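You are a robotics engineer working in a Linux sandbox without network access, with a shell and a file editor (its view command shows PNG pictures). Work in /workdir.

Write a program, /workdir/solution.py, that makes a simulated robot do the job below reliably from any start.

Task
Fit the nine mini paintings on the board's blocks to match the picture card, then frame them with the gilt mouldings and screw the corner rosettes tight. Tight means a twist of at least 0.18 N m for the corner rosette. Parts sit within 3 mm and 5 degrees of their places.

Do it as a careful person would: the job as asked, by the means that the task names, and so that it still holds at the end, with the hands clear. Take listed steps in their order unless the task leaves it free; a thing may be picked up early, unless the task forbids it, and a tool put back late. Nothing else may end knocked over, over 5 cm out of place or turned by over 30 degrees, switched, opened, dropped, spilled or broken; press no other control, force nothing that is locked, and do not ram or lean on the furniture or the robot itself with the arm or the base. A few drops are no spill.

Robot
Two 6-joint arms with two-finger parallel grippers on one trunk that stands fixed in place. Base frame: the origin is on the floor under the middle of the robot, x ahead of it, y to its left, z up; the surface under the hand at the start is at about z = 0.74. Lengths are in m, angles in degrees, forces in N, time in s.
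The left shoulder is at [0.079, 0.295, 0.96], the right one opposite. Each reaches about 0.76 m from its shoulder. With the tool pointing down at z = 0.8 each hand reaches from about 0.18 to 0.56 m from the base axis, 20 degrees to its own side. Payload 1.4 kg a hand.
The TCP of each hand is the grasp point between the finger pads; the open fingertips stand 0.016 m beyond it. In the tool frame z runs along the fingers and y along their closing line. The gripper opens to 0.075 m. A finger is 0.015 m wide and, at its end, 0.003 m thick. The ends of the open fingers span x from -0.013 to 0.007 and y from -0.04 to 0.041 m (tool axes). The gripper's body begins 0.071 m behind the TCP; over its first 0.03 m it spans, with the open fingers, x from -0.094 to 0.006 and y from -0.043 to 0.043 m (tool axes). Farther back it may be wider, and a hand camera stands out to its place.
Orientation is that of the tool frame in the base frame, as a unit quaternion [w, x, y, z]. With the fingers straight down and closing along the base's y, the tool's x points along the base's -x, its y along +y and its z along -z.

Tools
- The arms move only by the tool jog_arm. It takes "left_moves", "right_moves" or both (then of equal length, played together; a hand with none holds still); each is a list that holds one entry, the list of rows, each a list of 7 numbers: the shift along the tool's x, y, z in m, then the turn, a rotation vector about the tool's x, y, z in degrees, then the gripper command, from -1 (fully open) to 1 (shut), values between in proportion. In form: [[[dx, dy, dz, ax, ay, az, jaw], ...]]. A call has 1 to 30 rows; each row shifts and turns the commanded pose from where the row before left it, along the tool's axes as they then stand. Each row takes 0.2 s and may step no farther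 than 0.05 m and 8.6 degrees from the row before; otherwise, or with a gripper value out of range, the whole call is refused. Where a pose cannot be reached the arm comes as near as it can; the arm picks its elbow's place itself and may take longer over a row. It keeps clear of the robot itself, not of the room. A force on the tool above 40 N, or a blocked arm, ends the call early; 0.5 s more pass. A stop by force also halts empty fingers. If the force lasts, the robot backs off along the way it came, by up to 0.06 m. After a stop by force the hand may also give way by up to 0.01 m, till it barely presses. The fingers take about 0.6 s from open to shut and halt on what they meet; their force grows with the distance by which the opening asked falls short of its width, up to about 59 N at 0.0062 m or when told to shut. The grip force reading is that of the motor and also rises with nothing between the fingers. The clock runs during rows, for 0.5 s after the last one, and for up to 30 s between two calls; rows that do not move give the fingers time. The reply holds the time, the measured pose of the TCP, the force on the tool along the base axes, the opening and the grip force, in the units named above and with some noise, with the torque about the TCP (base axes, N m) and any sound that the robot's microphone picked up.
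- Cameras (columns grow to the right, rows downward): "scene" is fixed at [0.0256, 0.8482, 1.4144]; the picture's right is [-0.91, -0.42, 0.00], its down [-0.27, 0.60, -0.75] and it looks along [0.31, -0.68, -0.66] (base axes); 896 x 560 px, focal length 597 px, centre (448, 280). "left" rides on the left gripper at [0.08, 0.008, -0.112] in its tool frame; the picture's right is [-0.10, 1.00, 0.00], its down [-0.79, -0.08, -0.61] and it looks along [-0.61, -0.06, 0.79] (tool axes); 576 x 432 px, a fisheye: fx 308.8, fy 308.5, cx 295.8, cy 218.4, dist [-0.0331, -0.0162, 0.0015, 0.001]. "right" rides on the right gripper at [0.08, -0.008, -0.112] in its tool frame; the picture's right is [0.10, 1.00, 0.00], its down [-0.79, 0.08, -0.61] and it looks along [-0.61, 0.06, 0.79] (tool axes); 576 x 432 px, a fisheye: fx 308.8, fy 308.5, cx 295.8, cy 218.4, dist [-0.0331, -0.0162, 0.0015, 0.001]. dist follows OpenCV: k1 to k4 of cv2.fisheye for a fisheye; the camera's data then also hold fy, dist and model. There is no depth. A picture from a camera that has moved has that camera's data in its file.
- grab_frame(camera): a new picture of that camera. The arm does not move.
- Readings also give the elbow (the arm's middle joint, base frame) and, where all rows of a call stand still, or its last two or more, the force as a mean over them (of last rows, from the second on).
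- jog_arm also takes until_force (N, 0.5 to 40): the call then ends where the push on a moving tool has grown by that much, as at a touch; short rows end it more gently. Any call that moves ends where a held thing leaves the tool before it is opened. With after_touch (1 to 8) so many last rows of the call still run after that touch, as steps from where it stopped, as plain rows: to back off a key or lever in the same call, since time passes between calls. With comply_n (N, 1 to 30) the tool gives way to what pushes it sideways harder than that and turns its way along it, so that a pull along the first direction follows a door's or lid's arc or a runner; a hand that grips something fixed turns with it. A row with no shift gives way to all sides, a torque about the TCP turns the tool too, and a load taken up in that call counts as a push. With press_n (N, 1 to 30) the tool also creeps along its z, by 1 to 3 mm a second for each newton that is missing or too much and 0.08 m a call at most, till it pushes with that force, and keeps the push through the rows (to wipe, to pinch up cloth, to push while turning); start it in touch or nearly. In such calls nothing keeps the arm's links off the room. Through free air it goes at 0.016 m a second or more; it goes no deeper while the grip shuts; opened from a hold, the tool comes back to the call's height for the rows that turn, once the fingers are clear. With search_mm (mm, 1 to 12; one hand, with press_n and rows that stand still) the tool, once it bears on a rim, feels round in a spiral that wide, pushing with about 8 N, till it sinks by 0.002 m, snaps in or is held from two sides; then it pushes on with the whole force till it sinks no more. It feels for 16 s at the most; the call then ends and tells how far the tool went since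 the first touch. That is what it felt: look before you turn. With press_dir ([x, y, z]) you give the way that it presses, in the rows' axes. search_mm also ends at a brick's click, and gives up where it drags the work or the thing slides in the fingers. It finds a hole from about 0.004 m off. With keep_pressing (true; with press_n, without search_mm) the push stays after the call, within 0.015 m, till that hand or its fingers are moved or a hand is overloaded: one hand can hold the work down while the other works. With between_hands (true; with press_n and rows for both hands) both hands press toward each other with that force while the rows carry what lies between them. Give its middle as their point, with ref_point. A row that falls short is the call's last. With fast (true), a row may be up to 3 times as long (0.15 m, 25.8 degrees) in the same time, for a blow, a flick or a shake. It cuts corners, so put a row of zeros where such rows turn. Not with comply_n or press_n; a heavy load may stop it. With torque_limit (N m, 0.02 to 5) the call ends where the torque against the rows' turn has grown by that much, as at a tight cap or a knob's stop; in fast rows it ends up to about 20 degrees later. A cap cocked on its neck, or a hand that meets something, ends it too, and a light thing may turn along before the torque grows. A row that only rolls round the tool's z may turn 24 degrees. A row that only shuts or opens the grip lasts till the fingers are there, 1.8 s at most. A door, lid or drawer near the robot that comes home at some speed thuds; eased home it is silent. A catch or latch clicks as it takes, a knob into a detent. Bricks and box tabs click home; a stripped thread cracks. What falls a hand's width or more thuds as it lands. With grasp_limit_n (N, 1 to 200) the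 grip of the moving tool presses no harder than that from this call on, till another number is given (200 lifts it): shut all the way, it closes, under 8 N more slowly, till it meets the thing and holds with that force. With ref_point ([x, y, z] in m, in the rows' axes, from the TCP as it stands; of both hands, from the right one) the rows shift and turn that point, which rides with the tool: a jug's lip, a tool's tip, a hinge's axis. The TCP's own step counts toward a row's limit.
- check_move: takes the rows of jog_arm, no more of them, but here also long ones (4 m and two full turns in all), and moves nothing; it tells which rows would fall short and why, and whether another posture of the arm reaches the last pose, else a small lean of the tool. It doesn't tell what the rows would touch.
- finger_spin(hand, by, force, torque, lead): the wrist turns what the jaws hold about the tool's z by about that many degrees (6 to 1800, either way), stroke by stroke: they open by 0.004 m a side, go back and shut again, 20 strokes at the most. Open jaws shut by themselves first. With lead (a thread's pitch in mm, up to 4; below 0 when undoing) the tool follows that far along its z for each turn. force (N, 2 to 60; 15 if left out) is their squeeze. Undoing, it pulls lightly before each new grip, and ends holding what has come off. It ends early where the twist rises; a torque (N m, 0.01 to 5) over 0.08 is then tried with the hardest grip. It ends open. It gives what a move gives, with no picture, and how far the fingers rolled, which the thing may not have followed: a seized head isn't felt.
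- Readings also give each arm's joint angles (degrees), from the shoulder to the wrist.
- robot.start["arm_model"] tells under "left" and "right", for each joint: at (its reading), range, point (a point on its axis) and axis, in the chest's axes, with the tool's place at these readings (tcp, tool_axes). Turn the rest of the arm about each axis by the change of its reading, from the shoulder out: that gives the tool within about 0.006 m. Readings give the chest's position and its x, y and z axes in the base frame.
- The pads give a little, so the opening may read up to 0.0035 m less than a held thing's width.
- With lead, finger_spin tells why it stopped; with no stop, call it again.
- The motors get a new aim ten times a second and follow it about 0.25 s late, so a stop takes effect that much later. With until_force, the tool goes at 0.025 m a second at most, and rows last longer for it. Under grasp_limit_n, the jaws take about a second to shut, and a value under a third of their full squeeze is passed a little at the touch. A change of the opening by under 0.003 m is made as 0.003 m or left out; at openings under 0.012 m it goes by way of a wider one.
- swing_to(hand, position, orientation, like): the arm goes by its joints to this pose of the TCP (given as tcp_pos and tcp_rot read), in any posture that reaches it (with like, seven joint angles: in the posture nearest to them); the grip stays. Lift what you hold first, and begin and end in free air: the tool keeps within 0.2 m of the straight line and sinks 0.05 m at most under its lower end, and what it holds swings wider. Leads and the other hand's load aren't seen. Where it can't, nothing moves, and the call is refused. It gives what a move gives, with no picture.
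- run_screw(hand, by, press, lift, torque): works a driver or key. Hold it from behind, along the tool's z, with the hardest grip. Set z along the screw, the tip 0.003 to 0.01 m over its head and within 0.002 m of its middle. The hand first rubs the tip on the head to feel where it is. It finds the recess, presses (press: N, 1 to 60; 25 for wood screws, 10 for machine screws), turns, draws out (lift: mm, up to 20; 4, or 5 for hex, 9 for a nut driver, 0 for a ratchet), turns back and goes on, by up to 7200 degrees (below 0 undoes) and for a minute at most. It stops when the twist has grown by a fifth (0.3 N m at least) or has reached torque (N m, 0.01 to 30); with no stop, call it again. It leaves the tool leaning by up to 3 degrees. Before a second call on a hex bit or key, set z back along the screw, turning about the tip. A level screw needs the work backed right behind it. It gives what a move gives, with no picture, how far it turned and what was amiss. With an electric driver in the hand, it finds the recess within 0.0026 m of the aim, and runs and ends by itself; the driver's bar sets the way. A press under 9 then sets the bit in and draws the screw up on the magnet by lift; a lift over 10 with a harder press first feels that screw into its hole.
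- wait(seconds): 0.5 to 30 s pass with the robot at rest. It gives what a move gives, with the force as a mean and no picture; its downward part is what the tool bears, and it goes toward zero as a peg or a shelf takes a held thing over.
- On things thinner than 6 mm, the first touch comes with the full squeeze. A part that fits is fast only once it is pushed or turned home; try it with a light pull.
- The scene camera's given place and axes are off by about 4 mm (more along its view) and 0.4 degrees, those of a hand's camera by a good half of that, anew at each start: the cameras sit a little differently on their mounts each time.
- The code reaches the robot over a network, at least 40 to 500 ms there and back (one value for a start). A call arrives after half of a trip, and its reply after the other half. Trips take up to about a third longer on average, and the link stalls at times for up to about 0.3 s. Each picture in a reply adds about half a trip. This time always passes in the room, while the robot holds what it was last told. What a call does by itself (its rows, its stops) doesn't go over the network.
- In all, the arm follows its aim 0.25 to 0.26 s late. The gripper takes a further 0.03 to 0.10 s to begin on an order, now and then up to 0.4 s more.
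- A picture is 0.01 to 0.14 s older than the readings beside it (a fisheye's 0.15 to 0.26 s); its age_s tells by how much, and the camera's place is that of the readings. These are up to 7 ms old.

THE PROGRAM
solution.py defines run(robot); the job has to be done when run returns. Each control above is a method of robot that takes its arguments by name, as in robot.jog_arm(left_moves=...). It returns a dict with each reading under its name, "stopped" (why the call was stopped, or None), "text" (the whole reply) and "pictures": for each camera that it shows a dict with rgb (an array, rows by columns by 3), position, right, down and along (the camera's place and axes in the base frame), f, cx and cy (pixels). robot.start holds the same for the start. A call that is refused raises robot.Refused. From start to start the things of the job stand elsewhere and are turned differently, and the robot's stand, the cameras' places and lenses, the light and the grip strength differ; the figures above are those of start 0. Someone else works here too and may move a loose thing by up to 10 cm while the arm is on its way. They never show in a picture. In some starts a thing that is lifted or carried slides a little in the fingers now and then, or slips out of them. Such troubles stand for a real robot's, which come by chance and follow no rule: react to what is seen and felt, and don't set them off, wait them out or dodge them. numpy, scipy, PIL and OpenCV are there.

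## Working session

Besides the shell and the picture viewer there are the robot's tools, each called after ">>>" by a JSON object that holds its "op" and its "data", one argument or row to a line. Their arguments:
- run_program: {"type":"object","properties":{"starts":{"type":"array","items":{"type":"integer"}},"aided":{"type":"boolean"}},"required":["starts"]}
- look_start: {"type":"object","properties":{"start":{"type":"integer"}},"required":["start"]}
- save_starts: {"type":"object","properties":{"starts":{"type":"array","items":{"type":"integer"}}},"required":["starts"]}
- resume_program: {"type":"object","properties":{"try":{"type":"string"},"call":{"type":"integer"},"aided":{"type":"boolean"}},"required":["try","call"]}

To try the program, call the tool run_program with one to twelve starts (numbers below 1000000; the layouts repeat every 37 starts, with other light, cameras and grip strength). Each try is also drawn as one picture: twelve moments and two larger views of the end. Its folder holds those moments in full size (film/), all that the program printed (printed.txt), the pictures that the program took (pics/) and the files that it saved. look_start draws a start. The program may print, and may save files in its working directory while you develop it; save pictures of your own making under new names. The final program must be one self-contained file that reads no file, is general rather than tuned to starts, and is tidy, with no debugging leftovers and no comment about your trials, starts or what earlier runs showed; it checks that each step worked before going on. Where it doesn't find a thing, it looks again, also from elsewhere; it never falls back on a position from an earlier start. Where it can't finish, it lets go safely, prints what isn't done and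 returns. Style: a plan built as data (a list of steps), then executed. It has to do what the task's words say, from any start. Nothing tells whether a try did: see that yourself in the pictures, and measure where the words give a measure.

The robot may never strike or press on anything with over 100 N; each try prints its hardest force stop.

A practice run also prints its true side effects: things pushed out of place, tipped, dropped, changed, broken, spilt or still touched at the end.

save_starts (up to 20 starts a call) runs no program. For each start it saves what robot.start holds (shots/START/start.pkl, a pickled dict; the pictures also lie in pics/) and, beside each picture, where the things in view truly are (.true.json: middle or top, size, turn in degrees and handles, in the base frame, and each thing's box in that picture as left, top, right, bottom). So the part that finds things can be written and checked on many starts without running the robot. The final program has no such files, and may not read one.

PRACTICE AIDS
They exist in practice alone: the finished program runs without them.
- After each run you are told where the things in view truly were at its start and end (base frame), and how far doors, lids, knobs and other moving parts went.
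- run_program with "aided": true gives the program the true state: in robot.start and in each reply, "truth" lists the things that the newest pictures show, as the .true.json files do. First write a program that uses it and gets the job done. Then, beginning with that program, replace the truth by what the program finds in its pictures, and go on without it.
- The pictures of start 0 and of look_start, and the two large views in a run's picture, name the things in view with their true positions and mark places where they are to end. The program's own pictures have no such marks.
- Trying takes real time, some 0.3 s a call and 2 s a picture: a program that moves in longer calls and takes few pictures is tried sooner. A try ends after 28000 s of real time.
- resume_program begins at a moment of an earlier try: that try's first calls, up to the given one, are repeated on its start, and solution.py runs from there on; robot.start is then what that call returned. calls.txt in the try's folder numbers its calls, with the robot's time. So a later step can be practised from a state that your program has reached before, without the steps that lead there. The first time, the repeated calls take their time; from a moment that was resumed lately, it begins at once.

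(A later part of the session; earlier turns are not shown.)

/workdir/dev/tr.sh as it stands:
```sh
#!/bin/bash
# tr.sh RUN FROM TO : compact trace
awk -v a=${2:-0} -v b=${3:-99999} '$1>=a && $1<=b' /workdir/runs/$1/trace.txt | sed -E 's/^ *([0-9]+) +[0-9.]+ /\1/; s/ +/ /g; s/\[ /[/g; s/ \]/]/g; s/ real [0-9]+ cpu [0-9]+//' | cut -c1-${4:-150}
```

```bash
cd /workdir; cp -r src tmp/src_ctx11b; a=$(grep "===== fit painting 3" runs/048_start43/trace.txt | head -1 | awk '{print $1}'); dev/tr.sh 048_start43 $a 9999 170 | head -90
```

```text
220 sits True [-0.4 -0.3 1.3 0.3 -0.1 -0.] n124 s0.99 B [401.4 24.7 741.1 -0.7]
220 ===== fit painting 3
220 take left painting 2 from (0.631 0.412 0.744 h-17 t30) to (0.607 0.384 0.743 h-52 t30) stage e2.2
223 sight painting OK [3.5 0.6 2.1 -0.3 -0.1 -0.2] n125 s1.00
228 sight painting OK [-0.3 0.3 -0.2 -0.3 -0.1 0.1] n109 s0.87
229 lower [-0.6 0.3 1.9 0.1 0.1 0.1] True
233 grasp gap 0.0488
236 see_load [-3.3 -2.2] p30.1 s0.86
236 lay_down (0.606 0.385 0.740 h38 t0)
239 see_load [-3.5 -1.9] p30.1 s0.95
241 lower [3.2 1.4 3.3 0.3 -0.2 -0.3] True
245 take left painting 2 from (0.609 0.385 0.746 h38 t20) to (0.467 -0.043 0.761 h-91 t20) final e0.4
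249 sight painting OK [0.4 -1.3 -0. -0.1 -0.2 0.1] n123 s0.98
255 sight painting OK [-0.1 -0.4 0.8 -0.3 -0.3 -0.1] n108 s0.86
259 lower [1.1 0.3 2.8 0. -0.1 0.] True
263 grasp gap 0.0491
266 see_load [0.2 -1.4] p20.0 s1.00
269 see_work [0. 1.2 42.6 0.3 -2.3 0.2] B [401.8 24.1 -0.8] n275 s0.94 F [-0.5 0. -0.6] L [0.9 -0.6] p17.8 s0.99
275 see_work [0.2 -0.2 15.4 0.3 1.9 -0.1] B [402.3 24.5 -0.7] n255 s0.93 F [1.4 -1.1 -0.4] L [-0.1 -0.7] p19.8 s0.89
280 see_work [0.6 1.7 16. 0.3 -0.3 0.1] B [401.9 25. -0.7] n256 s0.94 F [-1.5 0.8 0.1] L [-0.2 -0.6] p19.9 s0.99
286 see_work [0.3 0. 12.6 -0.2 -0.1 -0.1] B [402.4 24.4 -0.7] n259 s0.94 F [0.6 -0.4 0.8] L [-0.2 -0.5] p19.8 s0.84
286 steer
288 see_work [1.5 1.9 8.9 0.3 -0.2 0.3] B [402. 24.8 -0.7] n257 s0.94 F [-0.3 1.8 3.9] L [-0.1 -0.7] p19.8 s0.96
290 see_work [1.7 1.9 9.1 0.8 -0.6 0.1] B [401.9 24.8 -0.7] n256 s0.94 F [1.5 -0.7 2.6] L [-0.1 -0.7] p19.8 s0.93
292 see_work [1.8 1.9 9.2 1.2 -1. -0.1] B [401.7 25. -0.8] n255 s0.93 F [0. 0.1 1.3] L [0. -0.8] p19.7 s0.89
294 see_work [1.8 1.5 9.3 1.5 -1.4 -0.] B [401.5 25.4 -0.8] n260 s0.95 F [-0.6 -0.3 1.3] L [0. -0.9] p19.7 s0.84
296 see_work [-0.6 -0.4 3.8 1.5 -1.1 -0.4] B [402. 25.6 -0.7] n275 s0.95 F [0. -1.4 -1.1] L [0.2 -1.3] p19.8 s1.00
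298 see_work [-0.5 -0.5 3.2 1.5 -1.2 -0.4] B [402. 25.6 -0.7] n273 s0.93 F [0.3 -2.2 -0.7] L [0.2 -1.4] p19.9 s1.00
303 see_work [-6.6 -1.3 16.4 -0.5 -2. 0.2] B [402.5 24.8 -0.7] n274 s0.94 F [0.9 -1. -0.5] L [-1.9 5.] p17.6 s0.90
309 see_work [-0.7 -0.2 15.6 -0. -1.2 -0.] B [402.1 24.3 -0.7] n248 s0.94 F [0.5 -1.1 0.2] L [-2. 6.4] p16.3 s0.88
315 see_work [-3.1 0.8 18.6 -0.1 -1. 0.2] B [402.2 24.5 -0.7] n245 s0.93 F [1.3 -0.9 0.5] L [-4. 11.6] p15.2 s0.90
315 steer
318 see_work [-2.7 0.4 19.4 -0. -0.9 0.3] B [402.5 24.2 -0.8] n248 s0.95 F [-1.8 1.5 7.3] L [-4.1 12.6] p14.3 s0.89
321 see_work [-2.5 0.1 20.6 0.3 -0.5 0.3] B [402.2 23.4 -0.8] n249 s0.95 F [-1.9 1.2 6.8] L [-4.4 14.2] p13.2 s0.89
324 see_work [-1.4 0.1 20.4 -0. 1.1 0.5] B [403.2 22.5 -0.8] n244 s0.95 F [-2.3 2.1 6.8] L -
327 see_work [-0.8 0.1 20.2 -0. 1.5 0.8] B [403.8 21.9 -0.8] n248 s0.96 F [-2.1 2.7 8.1] L -
330 see_work [-0.4 0. 20.1 0.2 1.8 0.7] B [404. 21.2 -0.8] n244 s0.95 F [-1.3 1.4 9.3] L -
333 see_work [0.2 -0.5 20. 0.5 1.6 0.5] B [403.2 22.3 -0.8] n243 s0.95 F [0.2 1.1 5.8] L -
339 see_work [-0.5 -0.3 21.6 0.2 0.9 -0.1] B [403.4 23.4 -0.7] n243 s0.95 F [0.5 0.9 2.2] L [-4.8 15.7] p13.3 s0.84
345 see_work [-1.2 -0.2 22.3 0.1 1.1 -0.1] B [403.4 23.4 -0.7] n245 s0.96 F [-0.6 0.3 3.] L [-5.4 16.6] p13.6 s0.88
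351 see_work [-1. 0.1 21.6 0.1 1.3 0.4] B [402.5 23. -0.8] n245 s0.96 F [-0.3 0. 11.1] L [-5.4 15.8] p14.7 s0.89
351 steer
354 see_work [-0.4 0.1 20. 0.1 3.1 0.3] B [402. 23. -0.8] n245 s0.96 F [-0.9 -0.1 14.6] L [-5.3 15.6] p17.9 s0.89
357 see_work [2.5 0.2 15.1 0.1 3.7 0.4] B [401. 22.8 -0.9] n240 s0.94 F [-1.3 1. 12.6] L [-3.8 10.1] p22.0 s0.91
359 see_work [1.9 0.3 17.4 0.2 -3.8 0.4] B [400.7 23.8 -1.] n240 s0.92 F [-0.9 1.7 9.9] L [-3.4 11.7] p19.4 s0.87
361 see_work [2.4 0.4 17.1 0.2 -2.2 0.3] B [401.5 24.4 -0.9] n240 s0.93 F [-0.3 1. 12.6] L -
363 see_work [3.1 0.5 17.9 0.3 -4. 0.2] B [400.9 24.8 -0.9] n236 s0.91 F [-1.5 0.6 13.] L [-2.8 12.4] p18.2 s0.83
366 see_work [-0.2 0.7 20.6 -0.2 -2.7 -0.3] B [401.9 25. -0.8] n233 s0.92 F [-1.7 2. 12.8] L [-5.2 16.3] p18.8 s0.86
366 SETBACK Setback('the painting does not go onto its block')
366 ===== recover
371 see_load [-5.5 17.2] p18.3 s0.86
371 lay_down (0.562 0.254 0.740 h-79 t0)
373 see_load -
376 lower [6.7 1.4 19.5 0.3 -0.6 0.1] False
376 SETBACK Setback('the spot on the table is not free')
376 ===== recover
380 see_load -
380 lay_down (0.534 0.209 0.740 h-99 t0)
382 see_load -
385 lower [6.6 1.6 19. 0.2 -0.1 -0.1] False
385 SETBACK Setback('the spot on the table is not free')
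385 ===== recover
389 see_load -
389 lay_down (0.514 0.217 0.740 h-82 t0)
391 see_load -
394 lower [7.2 0.9 18.2 0. -0.6 0.2] False
394 SETBACK Setback('the spot on the table is not free')
394 ===== recover
398 see_load -
398 lay_down (0.509 0.223 0.740 h-84 t0)
400 see_load -
403 lower [6.1 0.4 18.4 -0. -0. 0.2] False
403 SETBACK Setback('the spot on the table is not free')
403 ===== recover
407 see_load -
407 lay_down (0.531 0.200 0.740 h-85 t0)
409 see_load -
412 lower [5.5 -0.8 18.2 -0.1 0.1 0.1] False
412 SETBACK Setback('the spot on the table is not free')
412 ===== clear the hands
413 ===== clear the hands
413 END pics 111
```

```bash
cd /workdir; ls; wc -l src/*.py; ls runs | tail -20; cat dev/tr.sh
```

```text
dev
pics
runs
shots
solution.py
src
start0
tmp
   109 src/a_geometry.py
   216 src/b_arm.py
   154 src/c_shapes.py
   248 src/d_vision.py
    66 src/e_calibration.py
   353 src/f_scene.py
   181 src/g_room.py
   658 src/h_job.py
    79 src/i_plan.py
  2064 total
043_start2008
044_start17
045_start21
045_start24
045_start25
045_start26
045_start28
045_start29
045_start30
045_start31
046_start30
047_start31
048_start33
048_start34
048_start35
048_start36
048_start43
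048_start54
048_start55
048_start64
#!/bin/bash
# tr.sh RUN FROM TO : compact trace
awk -v a=${2:-0} -v b=${3:-99999} '$1>=a && $1<=b' /workdir/runs/$1/trace.txt | sed -E 's/^ *([0-9]+) +[0-9.]+ /\1/; s/ +/ /g; s/\[ /[/g; s/ \]/]/g; s/ real [0-9]+ cpu [0-9]+//' | cut -c1-${4:-150}
```

```bash
cd /workdir; cat src/h_job.py
```

```text
# ------------------------------------------------------------------------------------------ job

# Hand poses of the left arm (x, y, z, heading, tilt); the right arm mirrors them.
SURVEY = [(0.42, 0.50, 0.98, 90, 0), (0.44, 0.32, 0.98, 90, 0), (0.42, 0.40, 0.98, 0, 25), (0.30, 0.40, 0.98, 0, 0),
          (0.44, 0.28, 0.98, -90, 0), (0.32, 0.12, 0.98, 0, 0), (0.40, 0.10, 0.98, 0, 20), (0.36, 0.10, 1.0, 0, 45),
          (0.48, 0.12, 0.98, 0, 45)]
PARKED = (0.2, 0.47, 0.98, 45, 0)
MOST_TOUCHES, MOST_STROKES = 18, 18
SEEN_OFF = shift(0.9 * MM)  # a held rosette looks this much farther from the camera than its hole is
GRIP_HEIGHT = 0.0315  # of the fingertips on a started rosette, in the board's frame: any lower, they sweep the mouldings out
LIGHT_PULL = 3  # N
PLAY = 2 * MM  # left between mouldings and studs at first: a rosette that snaps onto its stud jolts the board
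TWIST_RISE, TIGHT = 0.15, 0.38  # N m; TIGHT leaves room for the error of the reading


def mirrored(arm, x, y, z, heading, tilt):
    return stance(x, y * arm.side, z, heading * arm.side, tilt)


class Job:
    """The robot's skills for this job."""

    def __init__(self, robot):
        self.robot, self.scene = robot, Scene()
        self.arms = [Arm(robot, "left"), Arm(robot, "right")]
        self.first_views = [View(arm, robot.start["pictures"][arm.name]) for arm in self.arms]
        self.random, self.doubt = np.random.default_rng(0), 0.0

    def room(self, without=None):
        return Room(self.scene, self.arms, without)

    def choose(self, efforts, otherwise):
        """The index of the least effort; the more often a step has failed, the more chance has a say."""
        if not np.isfinite(efforts).any():
            raise Setback(otherwise)
        return np.unravel_index((efforts + self.doubt * self.random.random(np.shape(efforts))).argmin(), np.shape(efforts))

    # ---- moving and looking

    def park(self, arm):
        if norm(place_of(arm.hand) - place_of(mirrored(arm, *PARKED))) > 0.04:
            arm.follow(self.room().way(arm, mirrored(arm, *PARKED)))

    def travel(self, arm, goal):
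        self.park(self.arms[arm is self.arms[0]])
        if abs(arm.sag).max() > 1 * DEG:
            arm.reset_aim()
        arm.follow(self.room().way(arm, goal), rest=2)

    def look(self, arm):
        if arm.joints[2] < STEADY_ELBOW + 20 * DEG:
            arm.pause(1)
        picture = self.robot.grab_frame(camera=arm.name)["pictures"][arm.name]
        arm.read_camera(picture)
        return View(arm, picture)

    def look_from(self, arm, hand):
        self.travel(arm, hand)
        return self.look(arm)

    def look_at(self, part):
        """Looks at a fitted part from where it shows well, and measures the board."""
        room, choices, efforts = self.room(), [], []
        for view in self.first_views:
            hands = room.viewpoints(view.arm, part.pose)
            if len(hands):
                choices += [(view.arm, hand) for hand in hands]
                efforts += list(room.view_efforts(view, hands, part))
        arm, hand = choices[self.choose(efforts, "there is nowhere to look from")[0]]
        arm.opening = FULLY_OPEN
        view = self.look_from(arm, hand)
        self.see_board(view)
        return view

    def nearest_arm(self, pose):
        return self.arms[int(pose[1, 3] < 0)]

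    def get_to_know(self, arm):
        """Looks over an arm's side of the table and calibrates the arm. Returns its views and the board's pose."""
        arm.opening = FULLY_OPEN
        views = [self.look_from(arm, mirrored(arm, *pose)) for pose in SURVEY]
        arm.fingertips = find_fingertips(views)
        board, sightings = search_bare_board(views)
        board, _ = calibrate(arm, sightings, board)
        board_views = [self.look_from(arm, hand) for hand in self.room().outlooks(arm, board, 7)]
        for _ in range(2):
            board, agreeing = recalibrate(arm, views + board_views, board)
        if agreeing < 7:
            raise Setback(f"the views of the {arm.name} hand do not agree")
        return views, board

    def survey(self):
        """Calibrates the arms, reads the card and finds the parts."""
        scene = self.scene
        views, boards = zip(*(self.get_to_know(arm) for arm in self.arms))
        scene.board = boards[1]
        if miss(*boards)[0] < 0.018:
            scene.board = boards[0] @ motion(step_of(inv(boards[0]) @ boards[1]) / 2)
            for arm, board in zip(self.arms, boards):
                arm.frame = scene.board @ inv(board) @ arm.frame
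        scene.board_home = scene.board
        self.read_card([view for some in views for view in some[-2:]][::-1])
        views = views[0] + views[1]
        scene.set_table(views)
        scene.working_pose = self.room().working_pose()
        scene.parts = scene.paintings + [Part(kind, shape) for kind, shape in [(MOULDING, MOULDING_SHAPE), (ROSETTE, ROSETTE_SHAPE)] * 4]
        scene.search_parts(views, scene.parts)

    def read_card(self, views):
        card = next((card for card in (sight_card(view, search_card(view)) for view in views) if card is not None), None)
        if card is None:
            raise Setback("the card is not in sight")
        self.scene.set_card(card)
        arm = self.nearest_arm(card)
        for aside in (0, 0.07, -0.07):
            if len(read_artworks(views, card)) < len(CELLS):
                hand = stance(min(card[0, 3] - 0.2, 0.5), card[1, 3] + aside, 1.03, 0, 45)
                views.append(self.look_from(arm, shift(min(arm.solve(hand)[1] - 0.02, 0)) @ hand))
        arts = read_artworks(views, card)
        if len(arts) < len(CELLS):
            raise Setback("the card's picture is not seen whole")
        self.scene.paintings = [Part(PAINTING, painting_shape(art)) for art in arts]

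    def find(self, part):
        """Looks for a part around where it was last, and then all over the table. If it stands on edge, it is tipped over."""
        tour = [(arm, mirrored(arm, *pose)) for arm in self.arms[::1 if part.kind is PAINTING else -1] for pose in SURVEY]
        for near in (self.scene.board, part.last_known):
            if near is not None:
                arm = self.nearest_arm(near)
                tour = [(arm, hand) for hand in self.room().outlooks(arm, near, 3)] + tour
        views = []
        for arm, hand in tour:
            arm.opening = FULLY_OPEN
            views.append(self.look_from(arm, hand))
            self.scene.review(views[-1])
            if part.pose is not None:
                return
        if (standing := self.scene.search_standing(views)) is not None:
            part.lose(standing)
            self.tip_over(standing @ HEADINGS[::len(HEADINGS) // 2])
        if part.pose is None:
            raise Setback(f"a {part.kind.name} is not to be found")

    def see_board(self, view, within=np.inf):
        """Measures the board in a view; it has to lie within some distance of where it was."""
        before = self.scene.board
        if not (self.scene.sight_board(view) or self.scene.search_board(view)):
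            raise Setback("the board is not where it was")
        if miss(self.scene.board, before)[0] > within:
            raise Setback("the board has been moved")

    # ---- carrying

    def lower(self, arm, hand, within):
        """Lowers the hand gently to a pose. Returns whether it came near enough in height."""
        for extra in (0, 3 * MM):
            arm.go(shift(z=-extra) @ hand, stride=5 * MM, rest=2, free=False)
            if miss(arm.hand, hand)[1] < within:
                return True
        return False

    def descend(self, arm, hand, locate):
        """Goes down to a hand pose; on the way, locate(view) tells that pose anew."""
        hand = locate(self.look_from(arm, shift(z=HOVER) @ hand))
        arm.go(shift(z=0.02) @ hand, stride=0.015)
        arm.settle(shift(z=0.02) @ hand, 1.5 * MM)
        hand = locate(self.look(arm))
        arm.settle(shift(z=0.02) @ hand, 1.5 * MM)
        if not self.lower(arm, hand, 4 * MM):
            raise Setback("the fingers met something")
        arm.settle(hand, 1.2 * MM)

    def grasp(self, arm, hand, width, locate):
        arm.opening = width + 0.014
        self.descend(arm, hand, locate)
        arm.grip(0)
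        if abs(arm.gap - width + 1 * MM) > 2.5 * MM:
            raise Setback("the fingers did not close on the part")

    def see_part(self, view, part):
        """Measures a loose part anew, and searches the view for it if it has been moved."""
        guess = part.pose
        flat = guess[2, 3] < TABLE + 6 * MM and lean_of(guess) < 3 * DEG
        found = self.scene.sight(view, part, levelled(guess) if flat else guess, 7 * MM, 3 * MM, (1 if flat else 3) * DEG)
        if found:
            part.pose = levelled(found.pose) if flat else found.pose
        else:
            part.lose()
            self.scene.review(view)
        if part.pose is not None and part.kind is ROSETTE:
            part.pose = part.pose @ turn(Z, yaw_of(guess) - yaw_of(part.pose))
        if part.pose is None or miss(part.pose, guess)[0] > 0.02 or miss(part.pose, guess)[2] > 12 * DEG:
            raise Setback(f"the {part.kind.name} is not where it was")

    def take(self, hop):
        """Grasps a part and lifts it. A rosette that lies face down is pinched high, so that it can pivot."""
        arm, part, width = hop.arm, hop.part, hop.part.kind.width
        grasp = shift(z=5 * MM * (part.face_down and part.kind is ROSETTE)) @ hop.grasp

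        def locate(view):
            self.see_part(view, part)
            hand, room = part.pose @ grasp, self.room(part)
            if not arm.reaches(hand, -3 * MM):
                raise Setback(f"the {part.kind.name} lies out of this grasp's reach")
            arm.opening = width + next((play for play in (0.014, 0.009)
                                        if not room.meets(apply(hand, hand_cloud(width + play + 2 * MM)), 0)), 0.006)
            return hand

        part.pose = part.pose @ turn(Z, yaw_of(hop.source) - yaw_of(part.pose))
        self.grasp(arm, hop.source @ grasp, width, locate)
        arm.held, arm.load = part, inv(arm.hand) @ part.pose
        part.lose()
        arm.go(shift(z=HOVER) @ arm.hand, stride=0.015, rest=2)
        self.see_load(self.look(arm))

    def see_load(self, view):
        """Measures how the part sits in the hand. Returns whether the picture shows that."""
        arm, part = view.arm, view.arm.held
        if arm.gap < part.kind.width - 5 * MM:
            raise Setback(f"the {part.kind.name} has slipped from the fingers")
        if part.kind is ROSETTE and self.scene.over_board(view.hand):
            found = fit_held(view, GEM, arm.load, 1.5 * MM, 1e-5, 1e-4)
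        else:
            found = fit_held(view, part.shape, arm.load, 1.5 * MM, 1 * MM, (1 if part.kind is MOULDING else 3) * DEG)
            if found.support < 0.85:
                moved = fit_held(view, part.shape, arm.load, 6 * MM, 3.5 * MM, 12 * DEG)
                moved = fit_held(view, part.shape, inv(view.hand) @ moved.pose, 1.5 * MM, 1 * MM, 3 * DEG)
                found = moved if moved.support > max(0.85, found.support + 0.1) else found
        seen = found.support > (0.8 if part.kind is MOULDING else 0.65)
        if seen:
            arm.load = inv(view.hand) @ found.pose
        return seen

    def let_go(self, arm, aside=np.eye(4)):
        """Opens the fingers a little and lifts the hand off the part, with some shift aside."""
        part = arm.held
        part.pose, arm.held = arm.hand @ arm.load, None
        arm.go(arm.hand, free=False)
        arm.grip(part.kind.width + 7 * MM)
        arm.go(aside @ shift(z=0.015) @ arm.hand, stride=5 * MM, rest=0, free=False)
        arm.go(shift(z=HOVER - 0.01) @ arm.hand, stride=0.015, rest=2)

    def lay_down(self, arm, spot):
        self.see_load(self.look_from(arm, shift(z=HOVER) @ spot @ inv(arm.load)))
        hand = spot @ inv(arm.load)
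        arm.go(shift(z=0.015) @ hand, stride=0.015)
        if not self.lower(arm, shift(z=-2 * MM) @ hand, 7 * MM):
            raise Setback("the spot on the table is not free")
        self.let_go(arm)

    def push(self, part, contact, length):
        """Pushes a part along the table with the shut fingers, from a contact on its rim."""
        before, run = part.pose, shift(np.array([-RUN_UP, length]))
        index, grasp = self.choose(self.room(part).efforts(FINGER, contact @ run).sum(0), f"the {part.kind.name} lies out of reach")
        arm, grasp, contact = self.arms[index], FINGER.grasps[grasp], inv(levelled(before)) @ contact

        def locate(view):
            self.see_part(view, part)
            return shift(z=0.015) @ levelled(part.pose) @ contact @ run[0] @ grasp

        arm.opening = 0
        self.descend(arm, shift(z=0.015) @ levelled(before) @ contact @ run[0] @ grasp, locate)
        start, end = levelled(part.pose) @ contact @ run @ grasp
        part.lose(end)
        arm.go(start, end, stride=5 * MM, rest=2, free=False)
        self.look_around(arm)

    def look_around(self, arm):
        """Lifts the empty hand and looks where things have got to."""
        arm.go(shift(z=0.03) @ arm.hand, stride=0.01, free=False)
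        arm.opening, hands = FULLY_OPEN, self.room().viewpoints(arm, arm.hand)
        efforts = norm(arm.solve(hands)[0] - arm.joints, axis=1) + 3 * lean_of(hands)
        self.scene.review(self.look_from(arm, hands[self.choose(efforts, "there is nowhere to look from")]))

    def tip_over(self, spots):
        """Sweeps the shut fingers through one of these poses, along its x, above what lies flat."""
        runs = spots[:, None] @ shift(np.array([-0.035, 0.035]), 0, 0.019)
        way, index, grasp = self.choose([self.room().efforts(FINGER, run).sum(0) for run in runs], "a part stands out of reach")
        arm, (start, end) = self.arms[index], runs[way] @ FINGER.grasps[grasp]
        arm.opening = 0
        self.travel(arm, shift(z=HOVER) @ start)
        arm.go(start, end, stride=8 * MM, free=False)
        self.look_around(arm)

    def turn_over(self, part):
        """Stands a part on its edge and draws it on over that edge, while it pivots in a light grip."""
        def spots_in(room):
            spots, efforts = room.spots(part, near, self.random, widened(room.charts[0], 0.03))
            efforts = efforts.reshape(*efforts.shape[:2], -1, len(TILTS))
            efforts = efforts + efforts[..., -1:] + np.where(np.equal(TILTS, TILTS[0]), 0, np.inf)
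            return spots, efforts.reshape(*efforts.shape[:2], -1)

        near, width = part.pose, part.kind.width
        hop = self.fetch([part], spots_in)
        arm, spot = hop.arm, levelled(hop.target @ hop.grasp)
        x, z = np.array([(0.6, 0.6, -0.2), (0.5, 0.5, 0.35)]) * width + np.array([(20, 0, -10), (10, -10, -8)]) * MM
        start, *path = spot @ stance(x, 0, z, 0, TILTS[-1])
        self.travel(arm, shift(z=0.02) @ start)
        try:
            arm.grip(0, grasp_limit_n=5)
< truncated lines 301-381 >
...   """Takes a stray part off the board, unless it proves to sit in its place."""
        part = self.scene.strays()[0]
        part.place = self.scene.place_near(part)
        if part.place is None or not self.is_home(part):
            part.place = None
            self.put_aside(part)

    # ---- the board

    def board_is_at(self, pose, within, within_angle):
        aside, _, angle = miss(self.scene.board, pose)
        return aside < within and angle < within_angle

    def board_suits(self):
        scene = self.scene
        if scene.fitted():
            return scene.is_complete() or np.isfinite(self.room().framing_effort(scene.board))
        return self.board_is_at(scene.working_pose, 8 * MM, 3 * DEG)

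    def board_is_back(self):
        return self.board_is_at(self.scene.board_home, 0.04, 24 * DEG)

    def return_board(self):
        """Slides the board back to near where it stood."""
        scene, off = self.scene, inv(self.scene.board_home) @ self.scene.board
        scene.part_at(PAINTING_PLACES[4]).checked = False
        self.slide_board(scene.board_home @ upright(*0.02 * unit(place_of(off)[:2]), 0, np.clip(yaw_of(off), -15 * DEG, 15 * DEG)), 0.01)

    def pull_board(self):
        """Slides the board within reach, after clearing its way."""
        scene = self.scene
        path = widened(paint(blank(), apply(np.array([scene.board, scene.working_pose]), BOARD[0].hull).reshape(-1, 3), 1), 8 * MM)
        for part in scene.loose():
            if part.pose is not None and at(path, part.hull).any():
                self.put_aside(part, widened(path, 0.015))
        self.slide_board(scene.working_pose, 4 * MM)

    def slide_board(self, goal, within):
        """Slides the board by its middle, with the fingers closing along the way if they can."""
        scene = self.scene
        handle = MIDDLE_PAINTING if scene.part_at(PAINTING_PLACES[4]) else MIDDLE_BLOCK
        efforts = self.room().efforts(handle, scene.board[None], fingers=False)[0]
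        efforts += abs((scene.board @ handle.grasps)[:, :3, X] @ unit(place_of(goal) - place_of(scene.board)))
        efforts += self.room().efforts(handle, goal[None], fingers=False)[0]
        index, grasp = self.choose(efforts, "the board is out of reach")
        arm, grasp = self.arms[index], handle.grasps[grasp]

        def locate(view):
            self.see_board(view, 0.02)
            return levelled(scene.board) @ grasp

        self.grasp(arm, scene.board @ grasp, handle.width, locate)
        grasp = inv(levelled(scene.board)) @ arm.hand
        arm.haul(goal @ grasp, within)
        scene.set_board(levelled(arm.hand @ inv(grasp)))
        arm.grip(handle.width + 8 * MM)
        arm.go(shift(z=HOVER + 0.02) @ arm.hand, stride=0.01, rest=2)
        self.see_board(self.look(arm))
        if miss(scene.board, goal)[0] > within + 8 * MM:
            raise Setback("the board did not come along")

    # ---- fitting

    def bring(self, parts, place):
        """Brings one of these parts over its place. Returns the arm and the place, turned as the part will be."""
        hop = self.fetch(parts, lambda room: room.fitting(parts[0].kind, self.scene.board, place, FIRST_TURN))
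        if hop.part.face_down:
            raise Setback(f"the {hop.part.kind.name} lies face down")
        place = place @ turn(Z, np.round(yaw_of(inv(self.scene.board @ place) @ hop.target) / (15 * DEG)) * 15 * DEG)
        self.travel(hop.arm, raised(self.scene.board @ place, TABLE + 0.055) @ inv(hop.arm.load))
        self.see_work(hop.arm)
        return hop.arm, place

    def see_work(self, arm):
        """Measures the held part and the board in one picture. Returns the part's pose in the board's frame."""
        view, load = self.look(arm), arm.load
        self.see_load(view)
        self.see_board(view, 0.03)
        if lean_of(inv(load) @ arm.load) > 10 * DEG:
            raise Setback(f"the {arm.held.kind.name} has swung in the fingers")
        return inv(self.scene.board) @ view.hand @ arm.load

    def hand_for(self, arm, pose):
        """The hand's pose that puts the held part at a pose in the board's frame."""
        return self.scene.board @ pose @ inv(arm.load)

    def align(self, arm, pose, within):
        """Holds the part at a pose over the board, going by sight."""
        for _ in range(3):
            arm.go(self.hand_for(arm, pose), stride=0.01)
            arm.settle(self.hand_for(arm, pose), within)
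            aside, above, angle = miss(self.see_work(arm), pose)
            if aside < 1.5 * within and abs(above) < 2.5 * MM and angle < 1.5 * DEG:
                return

    def steer(self, arm, pose, arrived, tries, firm=(1, 1, 0)):
        """Slides the held part toward a pose by sight. The aim leads it ever more against friction where it is
        firm (1), gives way where it is soft (-1), and hunts about if that does not do. Returns whether it has arrived."""
        lead, firm, seen = np.zeros(3), np.array(firm), inv(self.scene.board) @ arm.hand @ arm.load
        for count in range(tries):
            error = place_of(inv(pose) @ seen)
            lead = np.clip(np.where(firm < 0, error, lead - firm * error * (count > 0)), -7 * MM, 7 * MM)
            hunt = self.random.normal(0, 1.2 * MM, 3) * abs(firm) * (count > 2)
            arm.go(self.hand_for(arm, pose @ shift(*lead + hunt)), stride=4 * MM, rest=2, free=False)
            seen = self.see_work(arm)
            if arrived(seen):
                return True
        return False

    def leave_fitted(self, arm, place, aside=np.eye(4)):
        """Lets go of a part and makes sure that it sits in its place."""
        part = arm.held
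        self.let_go(arm, aside)
        part.place, part.pose = place, self.scene.board @ place
        view = self.look(arm)
        if not self.scene.sight_board(view) or part.kind is MOULDING or not self.scene.sits(view, part):
            self.check(part)

    def fit_painting(self, place):
        arm, _ = self.bring([part for part, its in zip(self.scene.paintings, PAINTING_PLACES) if its is place], place)
        for _ in range(3):
            self.align(arm, shift(z=0.012) @ place, 0.8 * MM)
            if self.steer(arm, place, lambda seen: miss(seen, place)[1] < 3 * MM, 6):
                return self.leave_fitted(arm, place)
        raise Setback("the painting does not go onto its block")

    def lay_moulding(self, place):
        """Lowers a moulding beside its studs, slides it in till its mitres centre it, and sets it down with some play."""
        def gap(seen):
            return (inv(place) @ seen)[1, 3]

        arm, _ = self.bring(self.scene.loose(MOULDING), place)
        beside = np.clip(arm.solve(self.hand_for(arm, place))[1] - 0.01, 8 * MM, 0.016)
        outside = 0.03 if self.scene.rosettes_on(place) else beside
        self.align(arm, place @ shift(0, outside, 0.032), 1.5 * MM)
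        for out in sorted({outside, beside}, reverse=True):
            self.align(arm, place @ shift(0, out, 4 * MM), 1 * MM)
        self.steer(arm, place @ shift(0, -1 * MM, 2 * MM), lambda seen: gap(seen) < 0.8 * MM, 5, (-1, 1, 0.5))
        self.steer(arm, place @ shift(0, PLAY, -3 * MM), lambda seen: abs(gap(seen) - PLAY) < 0.9 * MM, 5, (-1, 1, 0))
        if np.greater(miss(inv(self.scene.board) @ arm.hand @ arm.load, place)[:2], (0.012, 5 * MM)).any():
            raise Setback("the moulding does not go between its studs")
        self.leave_fitted(arm, place, shift(*(self.scene.board @ place)[:3, Y] * -1.5 * MM))

    def touch(self, arm, pose):
        """Sets the held rosette down lightly at a pose over the board. Returns the height at which it stops."""
        hover = shift(z=5.5 * MM) @ pose
        arm.go(shift(z=5 * MM) @ arm.hand, self.hand_for(arm, hover), stride=4 * MM)
        self.see_work(arm)
        arm.settle(self.hand_for(arm, hover), (1.2 * MM, 1.2 * MM, 3 * MM), 2)
        arm.go(self.hand_for(arm, shift(z=-4.5 * MM) @ pose), stride=3 * MM, rest=2, free=False)
        return (arm.hand @ arm.load)[2, 3] + FLEX * arm.force[Z]

    def is_fast(self, arm):
        """Pulls lightly at the held rosette. Returns whether its thread holds it."""
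        start = arm.hand
        for rise in np.arange(2, 11, 2) * MM:
            arm.go(shift(z=rise) @ start, rest=2, free=False)
            if arm.force[Z] < -LIGHT_PULL or miss(arm.hand, start)[1] > 3 * MM:
                break
        return arm.force[Z] < -LIGHT_PULL

    def start_rosette(self, place):
        """Feels for the top of a stud, tries the rosette on it until it sinks lower than that, and turns it onto the thread."""
        self.scene.doubt_all()
        arm, top = self.bring(self.scene.loose(ROSETTE), place)
        felt = np.mean([self.touch(arm, top @ shift(0, aside)) for aside in (-5 * MM, 5 * MM)])
        level, sight = (self.scene.board @ top)[2, 3], place_of(inv(arm.load) @ arm.mount())
        arm.load = arm.load @ shift(*(level - felt) * sight / sight[Z])
        for count in range(MOST_TOUCHES):
            aside = self.random.normal(0, min(count / 4, 1) * MM, 2)
            if self.touch(arm, top @ SEEN_OFF @ shift(*aside)) < level + 0.45 * SUNK:
                turned = top @ turn(Z, np.linspace(0, -FIRST_TURN, 13)) @ SEEN_OFF
                arm.go(*self.hand_for(arm, shift(z=-4.5 * MM) @ turned), rest=2, free=False)
                if self.is_fast(arm):
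                    return self.leave_fitted(arm, place)
        raise Setback("the rosette does not go onto its stud")

    def resists(self, arm):
        """Turns the gripped rosette on in small steps, far enough for the fingers to settle between its lobes.
        Returns whether the twist shows it to be tight."""
        centre, twists = shift(*place_of(arm.hand)), []
        for hand in centre @ turn(Z, np.arange(-2, -41, -2) * DEG) @ inv(centre) @ arm.hand:
            arm.go(hand, rest=3, free=False)
            twists.append(arm.torque[Z])
            if max(twists) > TIGHT or len(twists) > 4 and max(twists) < TWIST_RISE:
                break
        return max(twists) > TIGHT

    def stroke(self, arm, hands, gently):
        """Grips a started rosette and turns it along these hand poses. Returns whether it resists."""
        arm.settle(shift(z=0.012) @ hands[0], 4 * MM)
        if not self.lower(arm, hands[0], 6 * MM):
            raise Setback("the fingers met something")
        arm.settle(hands[0], (3 * MM, 3 * MM, 1.2 * MM), 6)
        arm.grip(0)
        if abs(arm.gap - ROSETTE.width + 1.5 * MM) > 2.5 * MM:
            raise Setback("the fingers did not close on the rosette")
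        if miss(arm.hand, hands[0])[1] < -2 * MM:
            return False
        if not gently:
            with suppress(Setback):
                arm.go(*hands[1:], free=False, torque_limit=TWIST_RISE)
                return False
        return self.resists(arm)

    def tighten(self, place):
        """Screws a started rosette down, stroke by stroke, until it has resisted in two grips running."""
        scene, part = self.scene, self.scene.part_at(place)
        scene.doubt_all()
        heading, index, grasp = self.choose(self.room(part).fitting(ROSETTE, scene.board, place)[1], "the rosette is out of reach")
        arm, over, resisted = self.arms[index], shift(z=0.012), False
        grasps = HEADINGS[heading] @ turn(Z, np.linspace(0, -STROKE, 25)) @ ROSETTE.grasps[grasp]
        arm.opening = ROSETTE.width + 0.02
        self.travel(arm, over @ scene.board @ place @ shift(z=0.01) @ grasps[0])
        for _ in range(MOST_STROKES):
            view = self.look(arm)
            self.see_board(view, 0.02)
            if not scene.sits(view, part):
                self.check(part)
                raise Setback("the rosette is not where the hand expects it")
            hands = levelled(scene.board @ shift(*place_of(inv(scene.board) @ part.pose)[:2], GRIP_HEIGHT - ROSETTE.depth)) @ grasps
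            resists = self.stroke(arm, hands, gently=resisted)
            arm.go(arm.hand, free=False)
            arm.grip(ROSETTE.width + 0.02)
            if resists and resisted:
                part.tight = True
                return arm.go(shift(z=HOVER) @ arm.hand, stride=0.01, free=False)
            arm.go(over @ arm.hand, over @ hands[0], rest=2)
            resisted = resists
        raise Setback("the rosette does not get tight")

    # ---- checking

    def nudge(self, part, along, play, run_up=0.03):
        """Pushes a moulding in from outside with the shut fingers, so far from its middle, and leaves it some play."""
        scene, outside, inside = self.scene, part.place @ shift(along, run_up), part.place @ shift(along, 0.012 + 2 * play)
        index, grasp = self.choose(self.room().efforts(NUDGE, (scene.board @ outside)[None])[0], "the moulding is out of reach")
        arm, grasp = self.arms[index], NUDGE.grasps[grasp]
        arm.opening = 0
        self.see_board(self.look_from(arm, shift(z=HOVER) @ scene.board @ outside @ grasp), 0.02)
        start = scene.board @ outside @ grasp
        if self.lower(arm, start, 4 * MM):
            arm.go(scene.board @ inside @ grasp, stride=3 * MM, rest=2, free=False)
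        arm.go(start, shift(z=HOVER) @ start, stride=0.01, free=False)

    def is_home(self, part):
        """Looks, if need be from several sides, whether a part sits in its place. A moulding that has crept out
        is nudged back, and from farther off if its edge is not to be seen near its place."""
        play = PLAY * bool(self.scene.loose(ROSETTE))
        for count in range(7):
            view = self.look_at(part)
            if part.kind is not MOULDING:
                if self.scene.sits(view, part):
                    return True
            elif (gaps := self.scene.gaps(view, part)) is not None:
                out = (gaps > (1 + 0.3 * count) * MM + 1.75 * play) & ~self.scene.clamped_ends(part)
                if out.any():
                    self.nudge(part, 0.6 * MOULDING_ENDS[out, X].mean(), play)
                    continue
                if np.hypot(gaps.mean(), np.ptp(gaps) / 2) < 2.7 * MM + 1.75 * play:
                    return True
            elif count == 1 and not self.scene.clamped_ends(part).any():
                self.nudge(part, 0, play, 0.045)
            self.doubt += 1
        return False

    def check(self, part):
        """A part that does not sit in its place counts as loose again; a moulding under rosettes only if it is found beside the board."""
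        place = part.place
        part.checked = self.is_home(part)
        if not part.checked:
            part.lose()
            if part.kind is MOULDING and self.scene.rosettes_on(place):
                with suppress(Setback):
                    self.find(part)
                if part.pose is None or self.scene.over_board(part.pose):
                    part.place, part.pose = place, self.scene.board @ place
            raise Setback(f"the {part.kind.name} does not sit in its place")
```

```bash
cd /workdir; sed -n 296,385p src/h_job.py; cat src/i_plan.py
```

```text
        x, z = np.array([(0.6, 0.6, -0.2), (0.5, 0.5, 0.35)]) * width + np.array([(20, 0, -10), (10, -10, -8)]) * MM
        start, *path = spot @ stance(x, 0, z, 0, TILTS[-1])
        self.travel(arm, shift(z=0.02) @ start)
        try:
            arm.grip(0, grasp_limit_n=5)
            arm.go(start, *path, stride=3 * MM, rest=2, free=False)
            arm.go(arm.hand, free=False)
        finally:
            arm.held = None
            part.lose(spot)
            arm.grip(FULLY_OPEN, grasp_limit_n=200)
        self.look_around(arm)
        if part.pose is None:
            self.tip_over(spot[None] @ shift(0.3 * width) @ turn(Z, np.pi))

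    def fetch(self, parts, goals_in):
        """Takes the part that is easiest to bring to a goal. If need be, it pushes the part into the clear first,
        or changes grasp or hand on the table. Returns the last hop, with the part in hand."""
        for count in range(7):
            hops = []
            for part in parts:
                if part.pose is None:
                    self.find(part)
                room = self.room(part)
                hops.append(room.next_hop(part, goals_in(room), room.spots(part, part.pose, self.random),
                                          lambda shape: self.doubt * self.random.random(shape)))
            hop = min(hops, key=lambda hop: hop.effort)
            part, room = hop.part, self.room(hop.part)
            taking = room.efforts(part.kind, turns_of(part.kind, levelled(part.pose))).min() + self.doubt * (count == 0)
            if taking > 3 and not self.scene.over_board(part.pose):
                contacts, efforts = room.pushes(part)
                if efforts.min() + 1.5 < taking:
                    length, contact = self.choose(efforts, "")
                    self.push(part, contacts[contact], PUSHES[length])
                    continue
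            if np.isinf(hop.effort):
                raise Setback(f"no grasp leads the {part.kind.name} to its place")
            self.take(hop)
            if hop.final:
                return hop
            self.lay_down(hop.arm, hop.target)
        raise Setback("the part does not get nearer to its place")

    def withdraw(self, arm):
        """Lifts a hand into free air, or, where the robot's body is in the way, up and away from that."""
        try:
            arm.go(raised(arm.hand, TABLE + 0.07), stride=0.015, free=False)
        except Setback:
            arm.go(shift(0.05, 0, 0.04) @ arm.hand, stride=0.1, free=False)
        arm.reset_aim()

    def recover(self):
        """Brings the hands into free air and empties them."""
        for arm in self.arms:
            arm.pause(0.5)
            if arm.held and arm.gap < arm.held.kind.width - 5 * MM:
                arm.held.lose(arm.hand @ arm.load)
                arm.held = None
            if arm.held and arm.held.kind is ROSETTE and self.scene.over_board(arm.hand) and self.is_fast(arm):
                self.let_go(arm)
            if not arm.held and arm.opening < arm.gap - 2 * MM:
                arm.grip(arm.gap + 6 * MM)
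            self.withdraw(arm)
            if arm.held:
                self.see_load(self.look(arm))
                spots, _ = self.room().spots(arm.held, arm.hand, self.random)
                hands = spots @ inv(arm.load)
                efforts = self.room().hand_efforts(arm, hands, hand_cloud(arm.gap + 6 * MM))
                efforts += norm(arm.solve(hands)[0] - arm.joints, axis=1) / 2
                if np.isinf(efforts.min()):
                    raise Setback(f"there is no spot for the {arm.held.kind.name}")
                self.lay_down(arm, spots[efforts.argmin()])

    def find_lost(self):
        self.find(next(part for part in self.scene.loose() if part.pose is None))

    def turn_face_up(self):
        self.turn_over(next(part for part in self.scene.loose() if part.face_down))

    def put_aside(self, part, keep_clear=0):
        near = part.pose
        hop = self.fetch([part], lambda room: room.spots(part, near, self.random, keep_clear))
        self.lay_down(hop.arm, hop.target)

    def clear_board(self):
        """Takes a stray part off the board, unless it proves to sit in its place."""
        part = self.scene.strays()[0]
        part.place = self.scene.place_near(part)
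        if part.place is None or not self.is_home(part):
            part.place = None
# ----------------------------------------------------------------------------------------- plan

MOST_FAILURES = 8


@dataclass(eq=False)
class Step:
    """A step of the plan. Steps of one stage may be taken in any order; a step that comes undone is taken again.
    The job ends when a vital step has failed too often."""
    stage: int
    name: str
    action: object
    is_done: object
    vital: bool = True
    failures: int = 0


def make_plan(job):
    scene = job.scene

    def each(stage, name, places, action, is_done, vital=True):
        return [Step(stage, f"{name} {number}", partial(action, place), partial(is_done, place), vital)
                for number, place in enumerate(places, 1)]

    def check(place):
        job.check(scene.part_at(place))

    def has(quality):
        return lambda place: getattr(scene.part_at(place), quality, False)

    return [Step(0, "read the card and find the parts", job.survey, lambda: scene.parts),
            Step(1, "find lost parts", job.find_lost, lambda: all(part.pose is not None for part in scene.parts)),
            Step(2, "clear the board", job.clear_board, lambda: not scene.strays()),
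            Step(3, "turn parts face up", job.turn_face_up, lambda: not any(part.face_down for part in scene.parts)),
            Step(4, "bring the board within reach", job.pull_board, job.board_suits),
            *each(5, "fit painting", PAINTING_PLACES, job.fit_painting, scene.part_at),
            *each(6, "lay moulding", MOULDING_PLACES, job.lay_moulding, scene.part_at),
            *each(7, "check moulding", MOULDING_PLACES, check, has("checked"), vital=False),
            *each(8, "start rosette", ROSETTE_PLACES, job.start_rosette, scene.part_at),
            *each(9, "tighten rosette", ROSETTE_PLACES, job.tighten, has("tight")),
            *each(10, "check painting", PAINTING_PLACES, check, has("checked"), vital=False),
            Step(11, "slide the board back", job.return_board, job.board_is_back, vital=False)]


def next_step(plan):
    """Of the earliest stage's steps that are still to do, the one that has failed least; or None."""
    for _, steps in groupby(plan, key=lambda step: step.stage):
        waiting = [step for step in steps if (step.vital or step.failures < MOST_FAILURES / 2) and not step.is_done()]
        if waiting:
            return min(waiting, key=lambda step: step.failures)
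    return None


def attempt(job, name, action):
    """Returns whether an action went through."""
    try:
        action()
        return True
    except (Setback, job.robot.Refused) as setback:
        print(f"{name}: {setback}")
        return False


def execute(job, plan):
    while (step := next_step(plan)) and step.failures < MOST_FAILURES:
        job.doubt = 0.5 * step.failures
        if not attempt(job, step.name, step.action) and not any(attempt(job, "recover", job.recover) for _ in range(5)):
            break
        step.failures += not step.is_done()


def run(robot):
    job = Job(robot)
    plan = make_plan(job)
    execute(job, plan)
    for arm in job.arms:
        attempt(job, "clear the hands", partial(job.park, arm))
    undone = [step.name for step in plan if not (job.scene.parts and step.is_done())]
    print("Not done: " + "; ".join(undone) if undone else "Done.")
```

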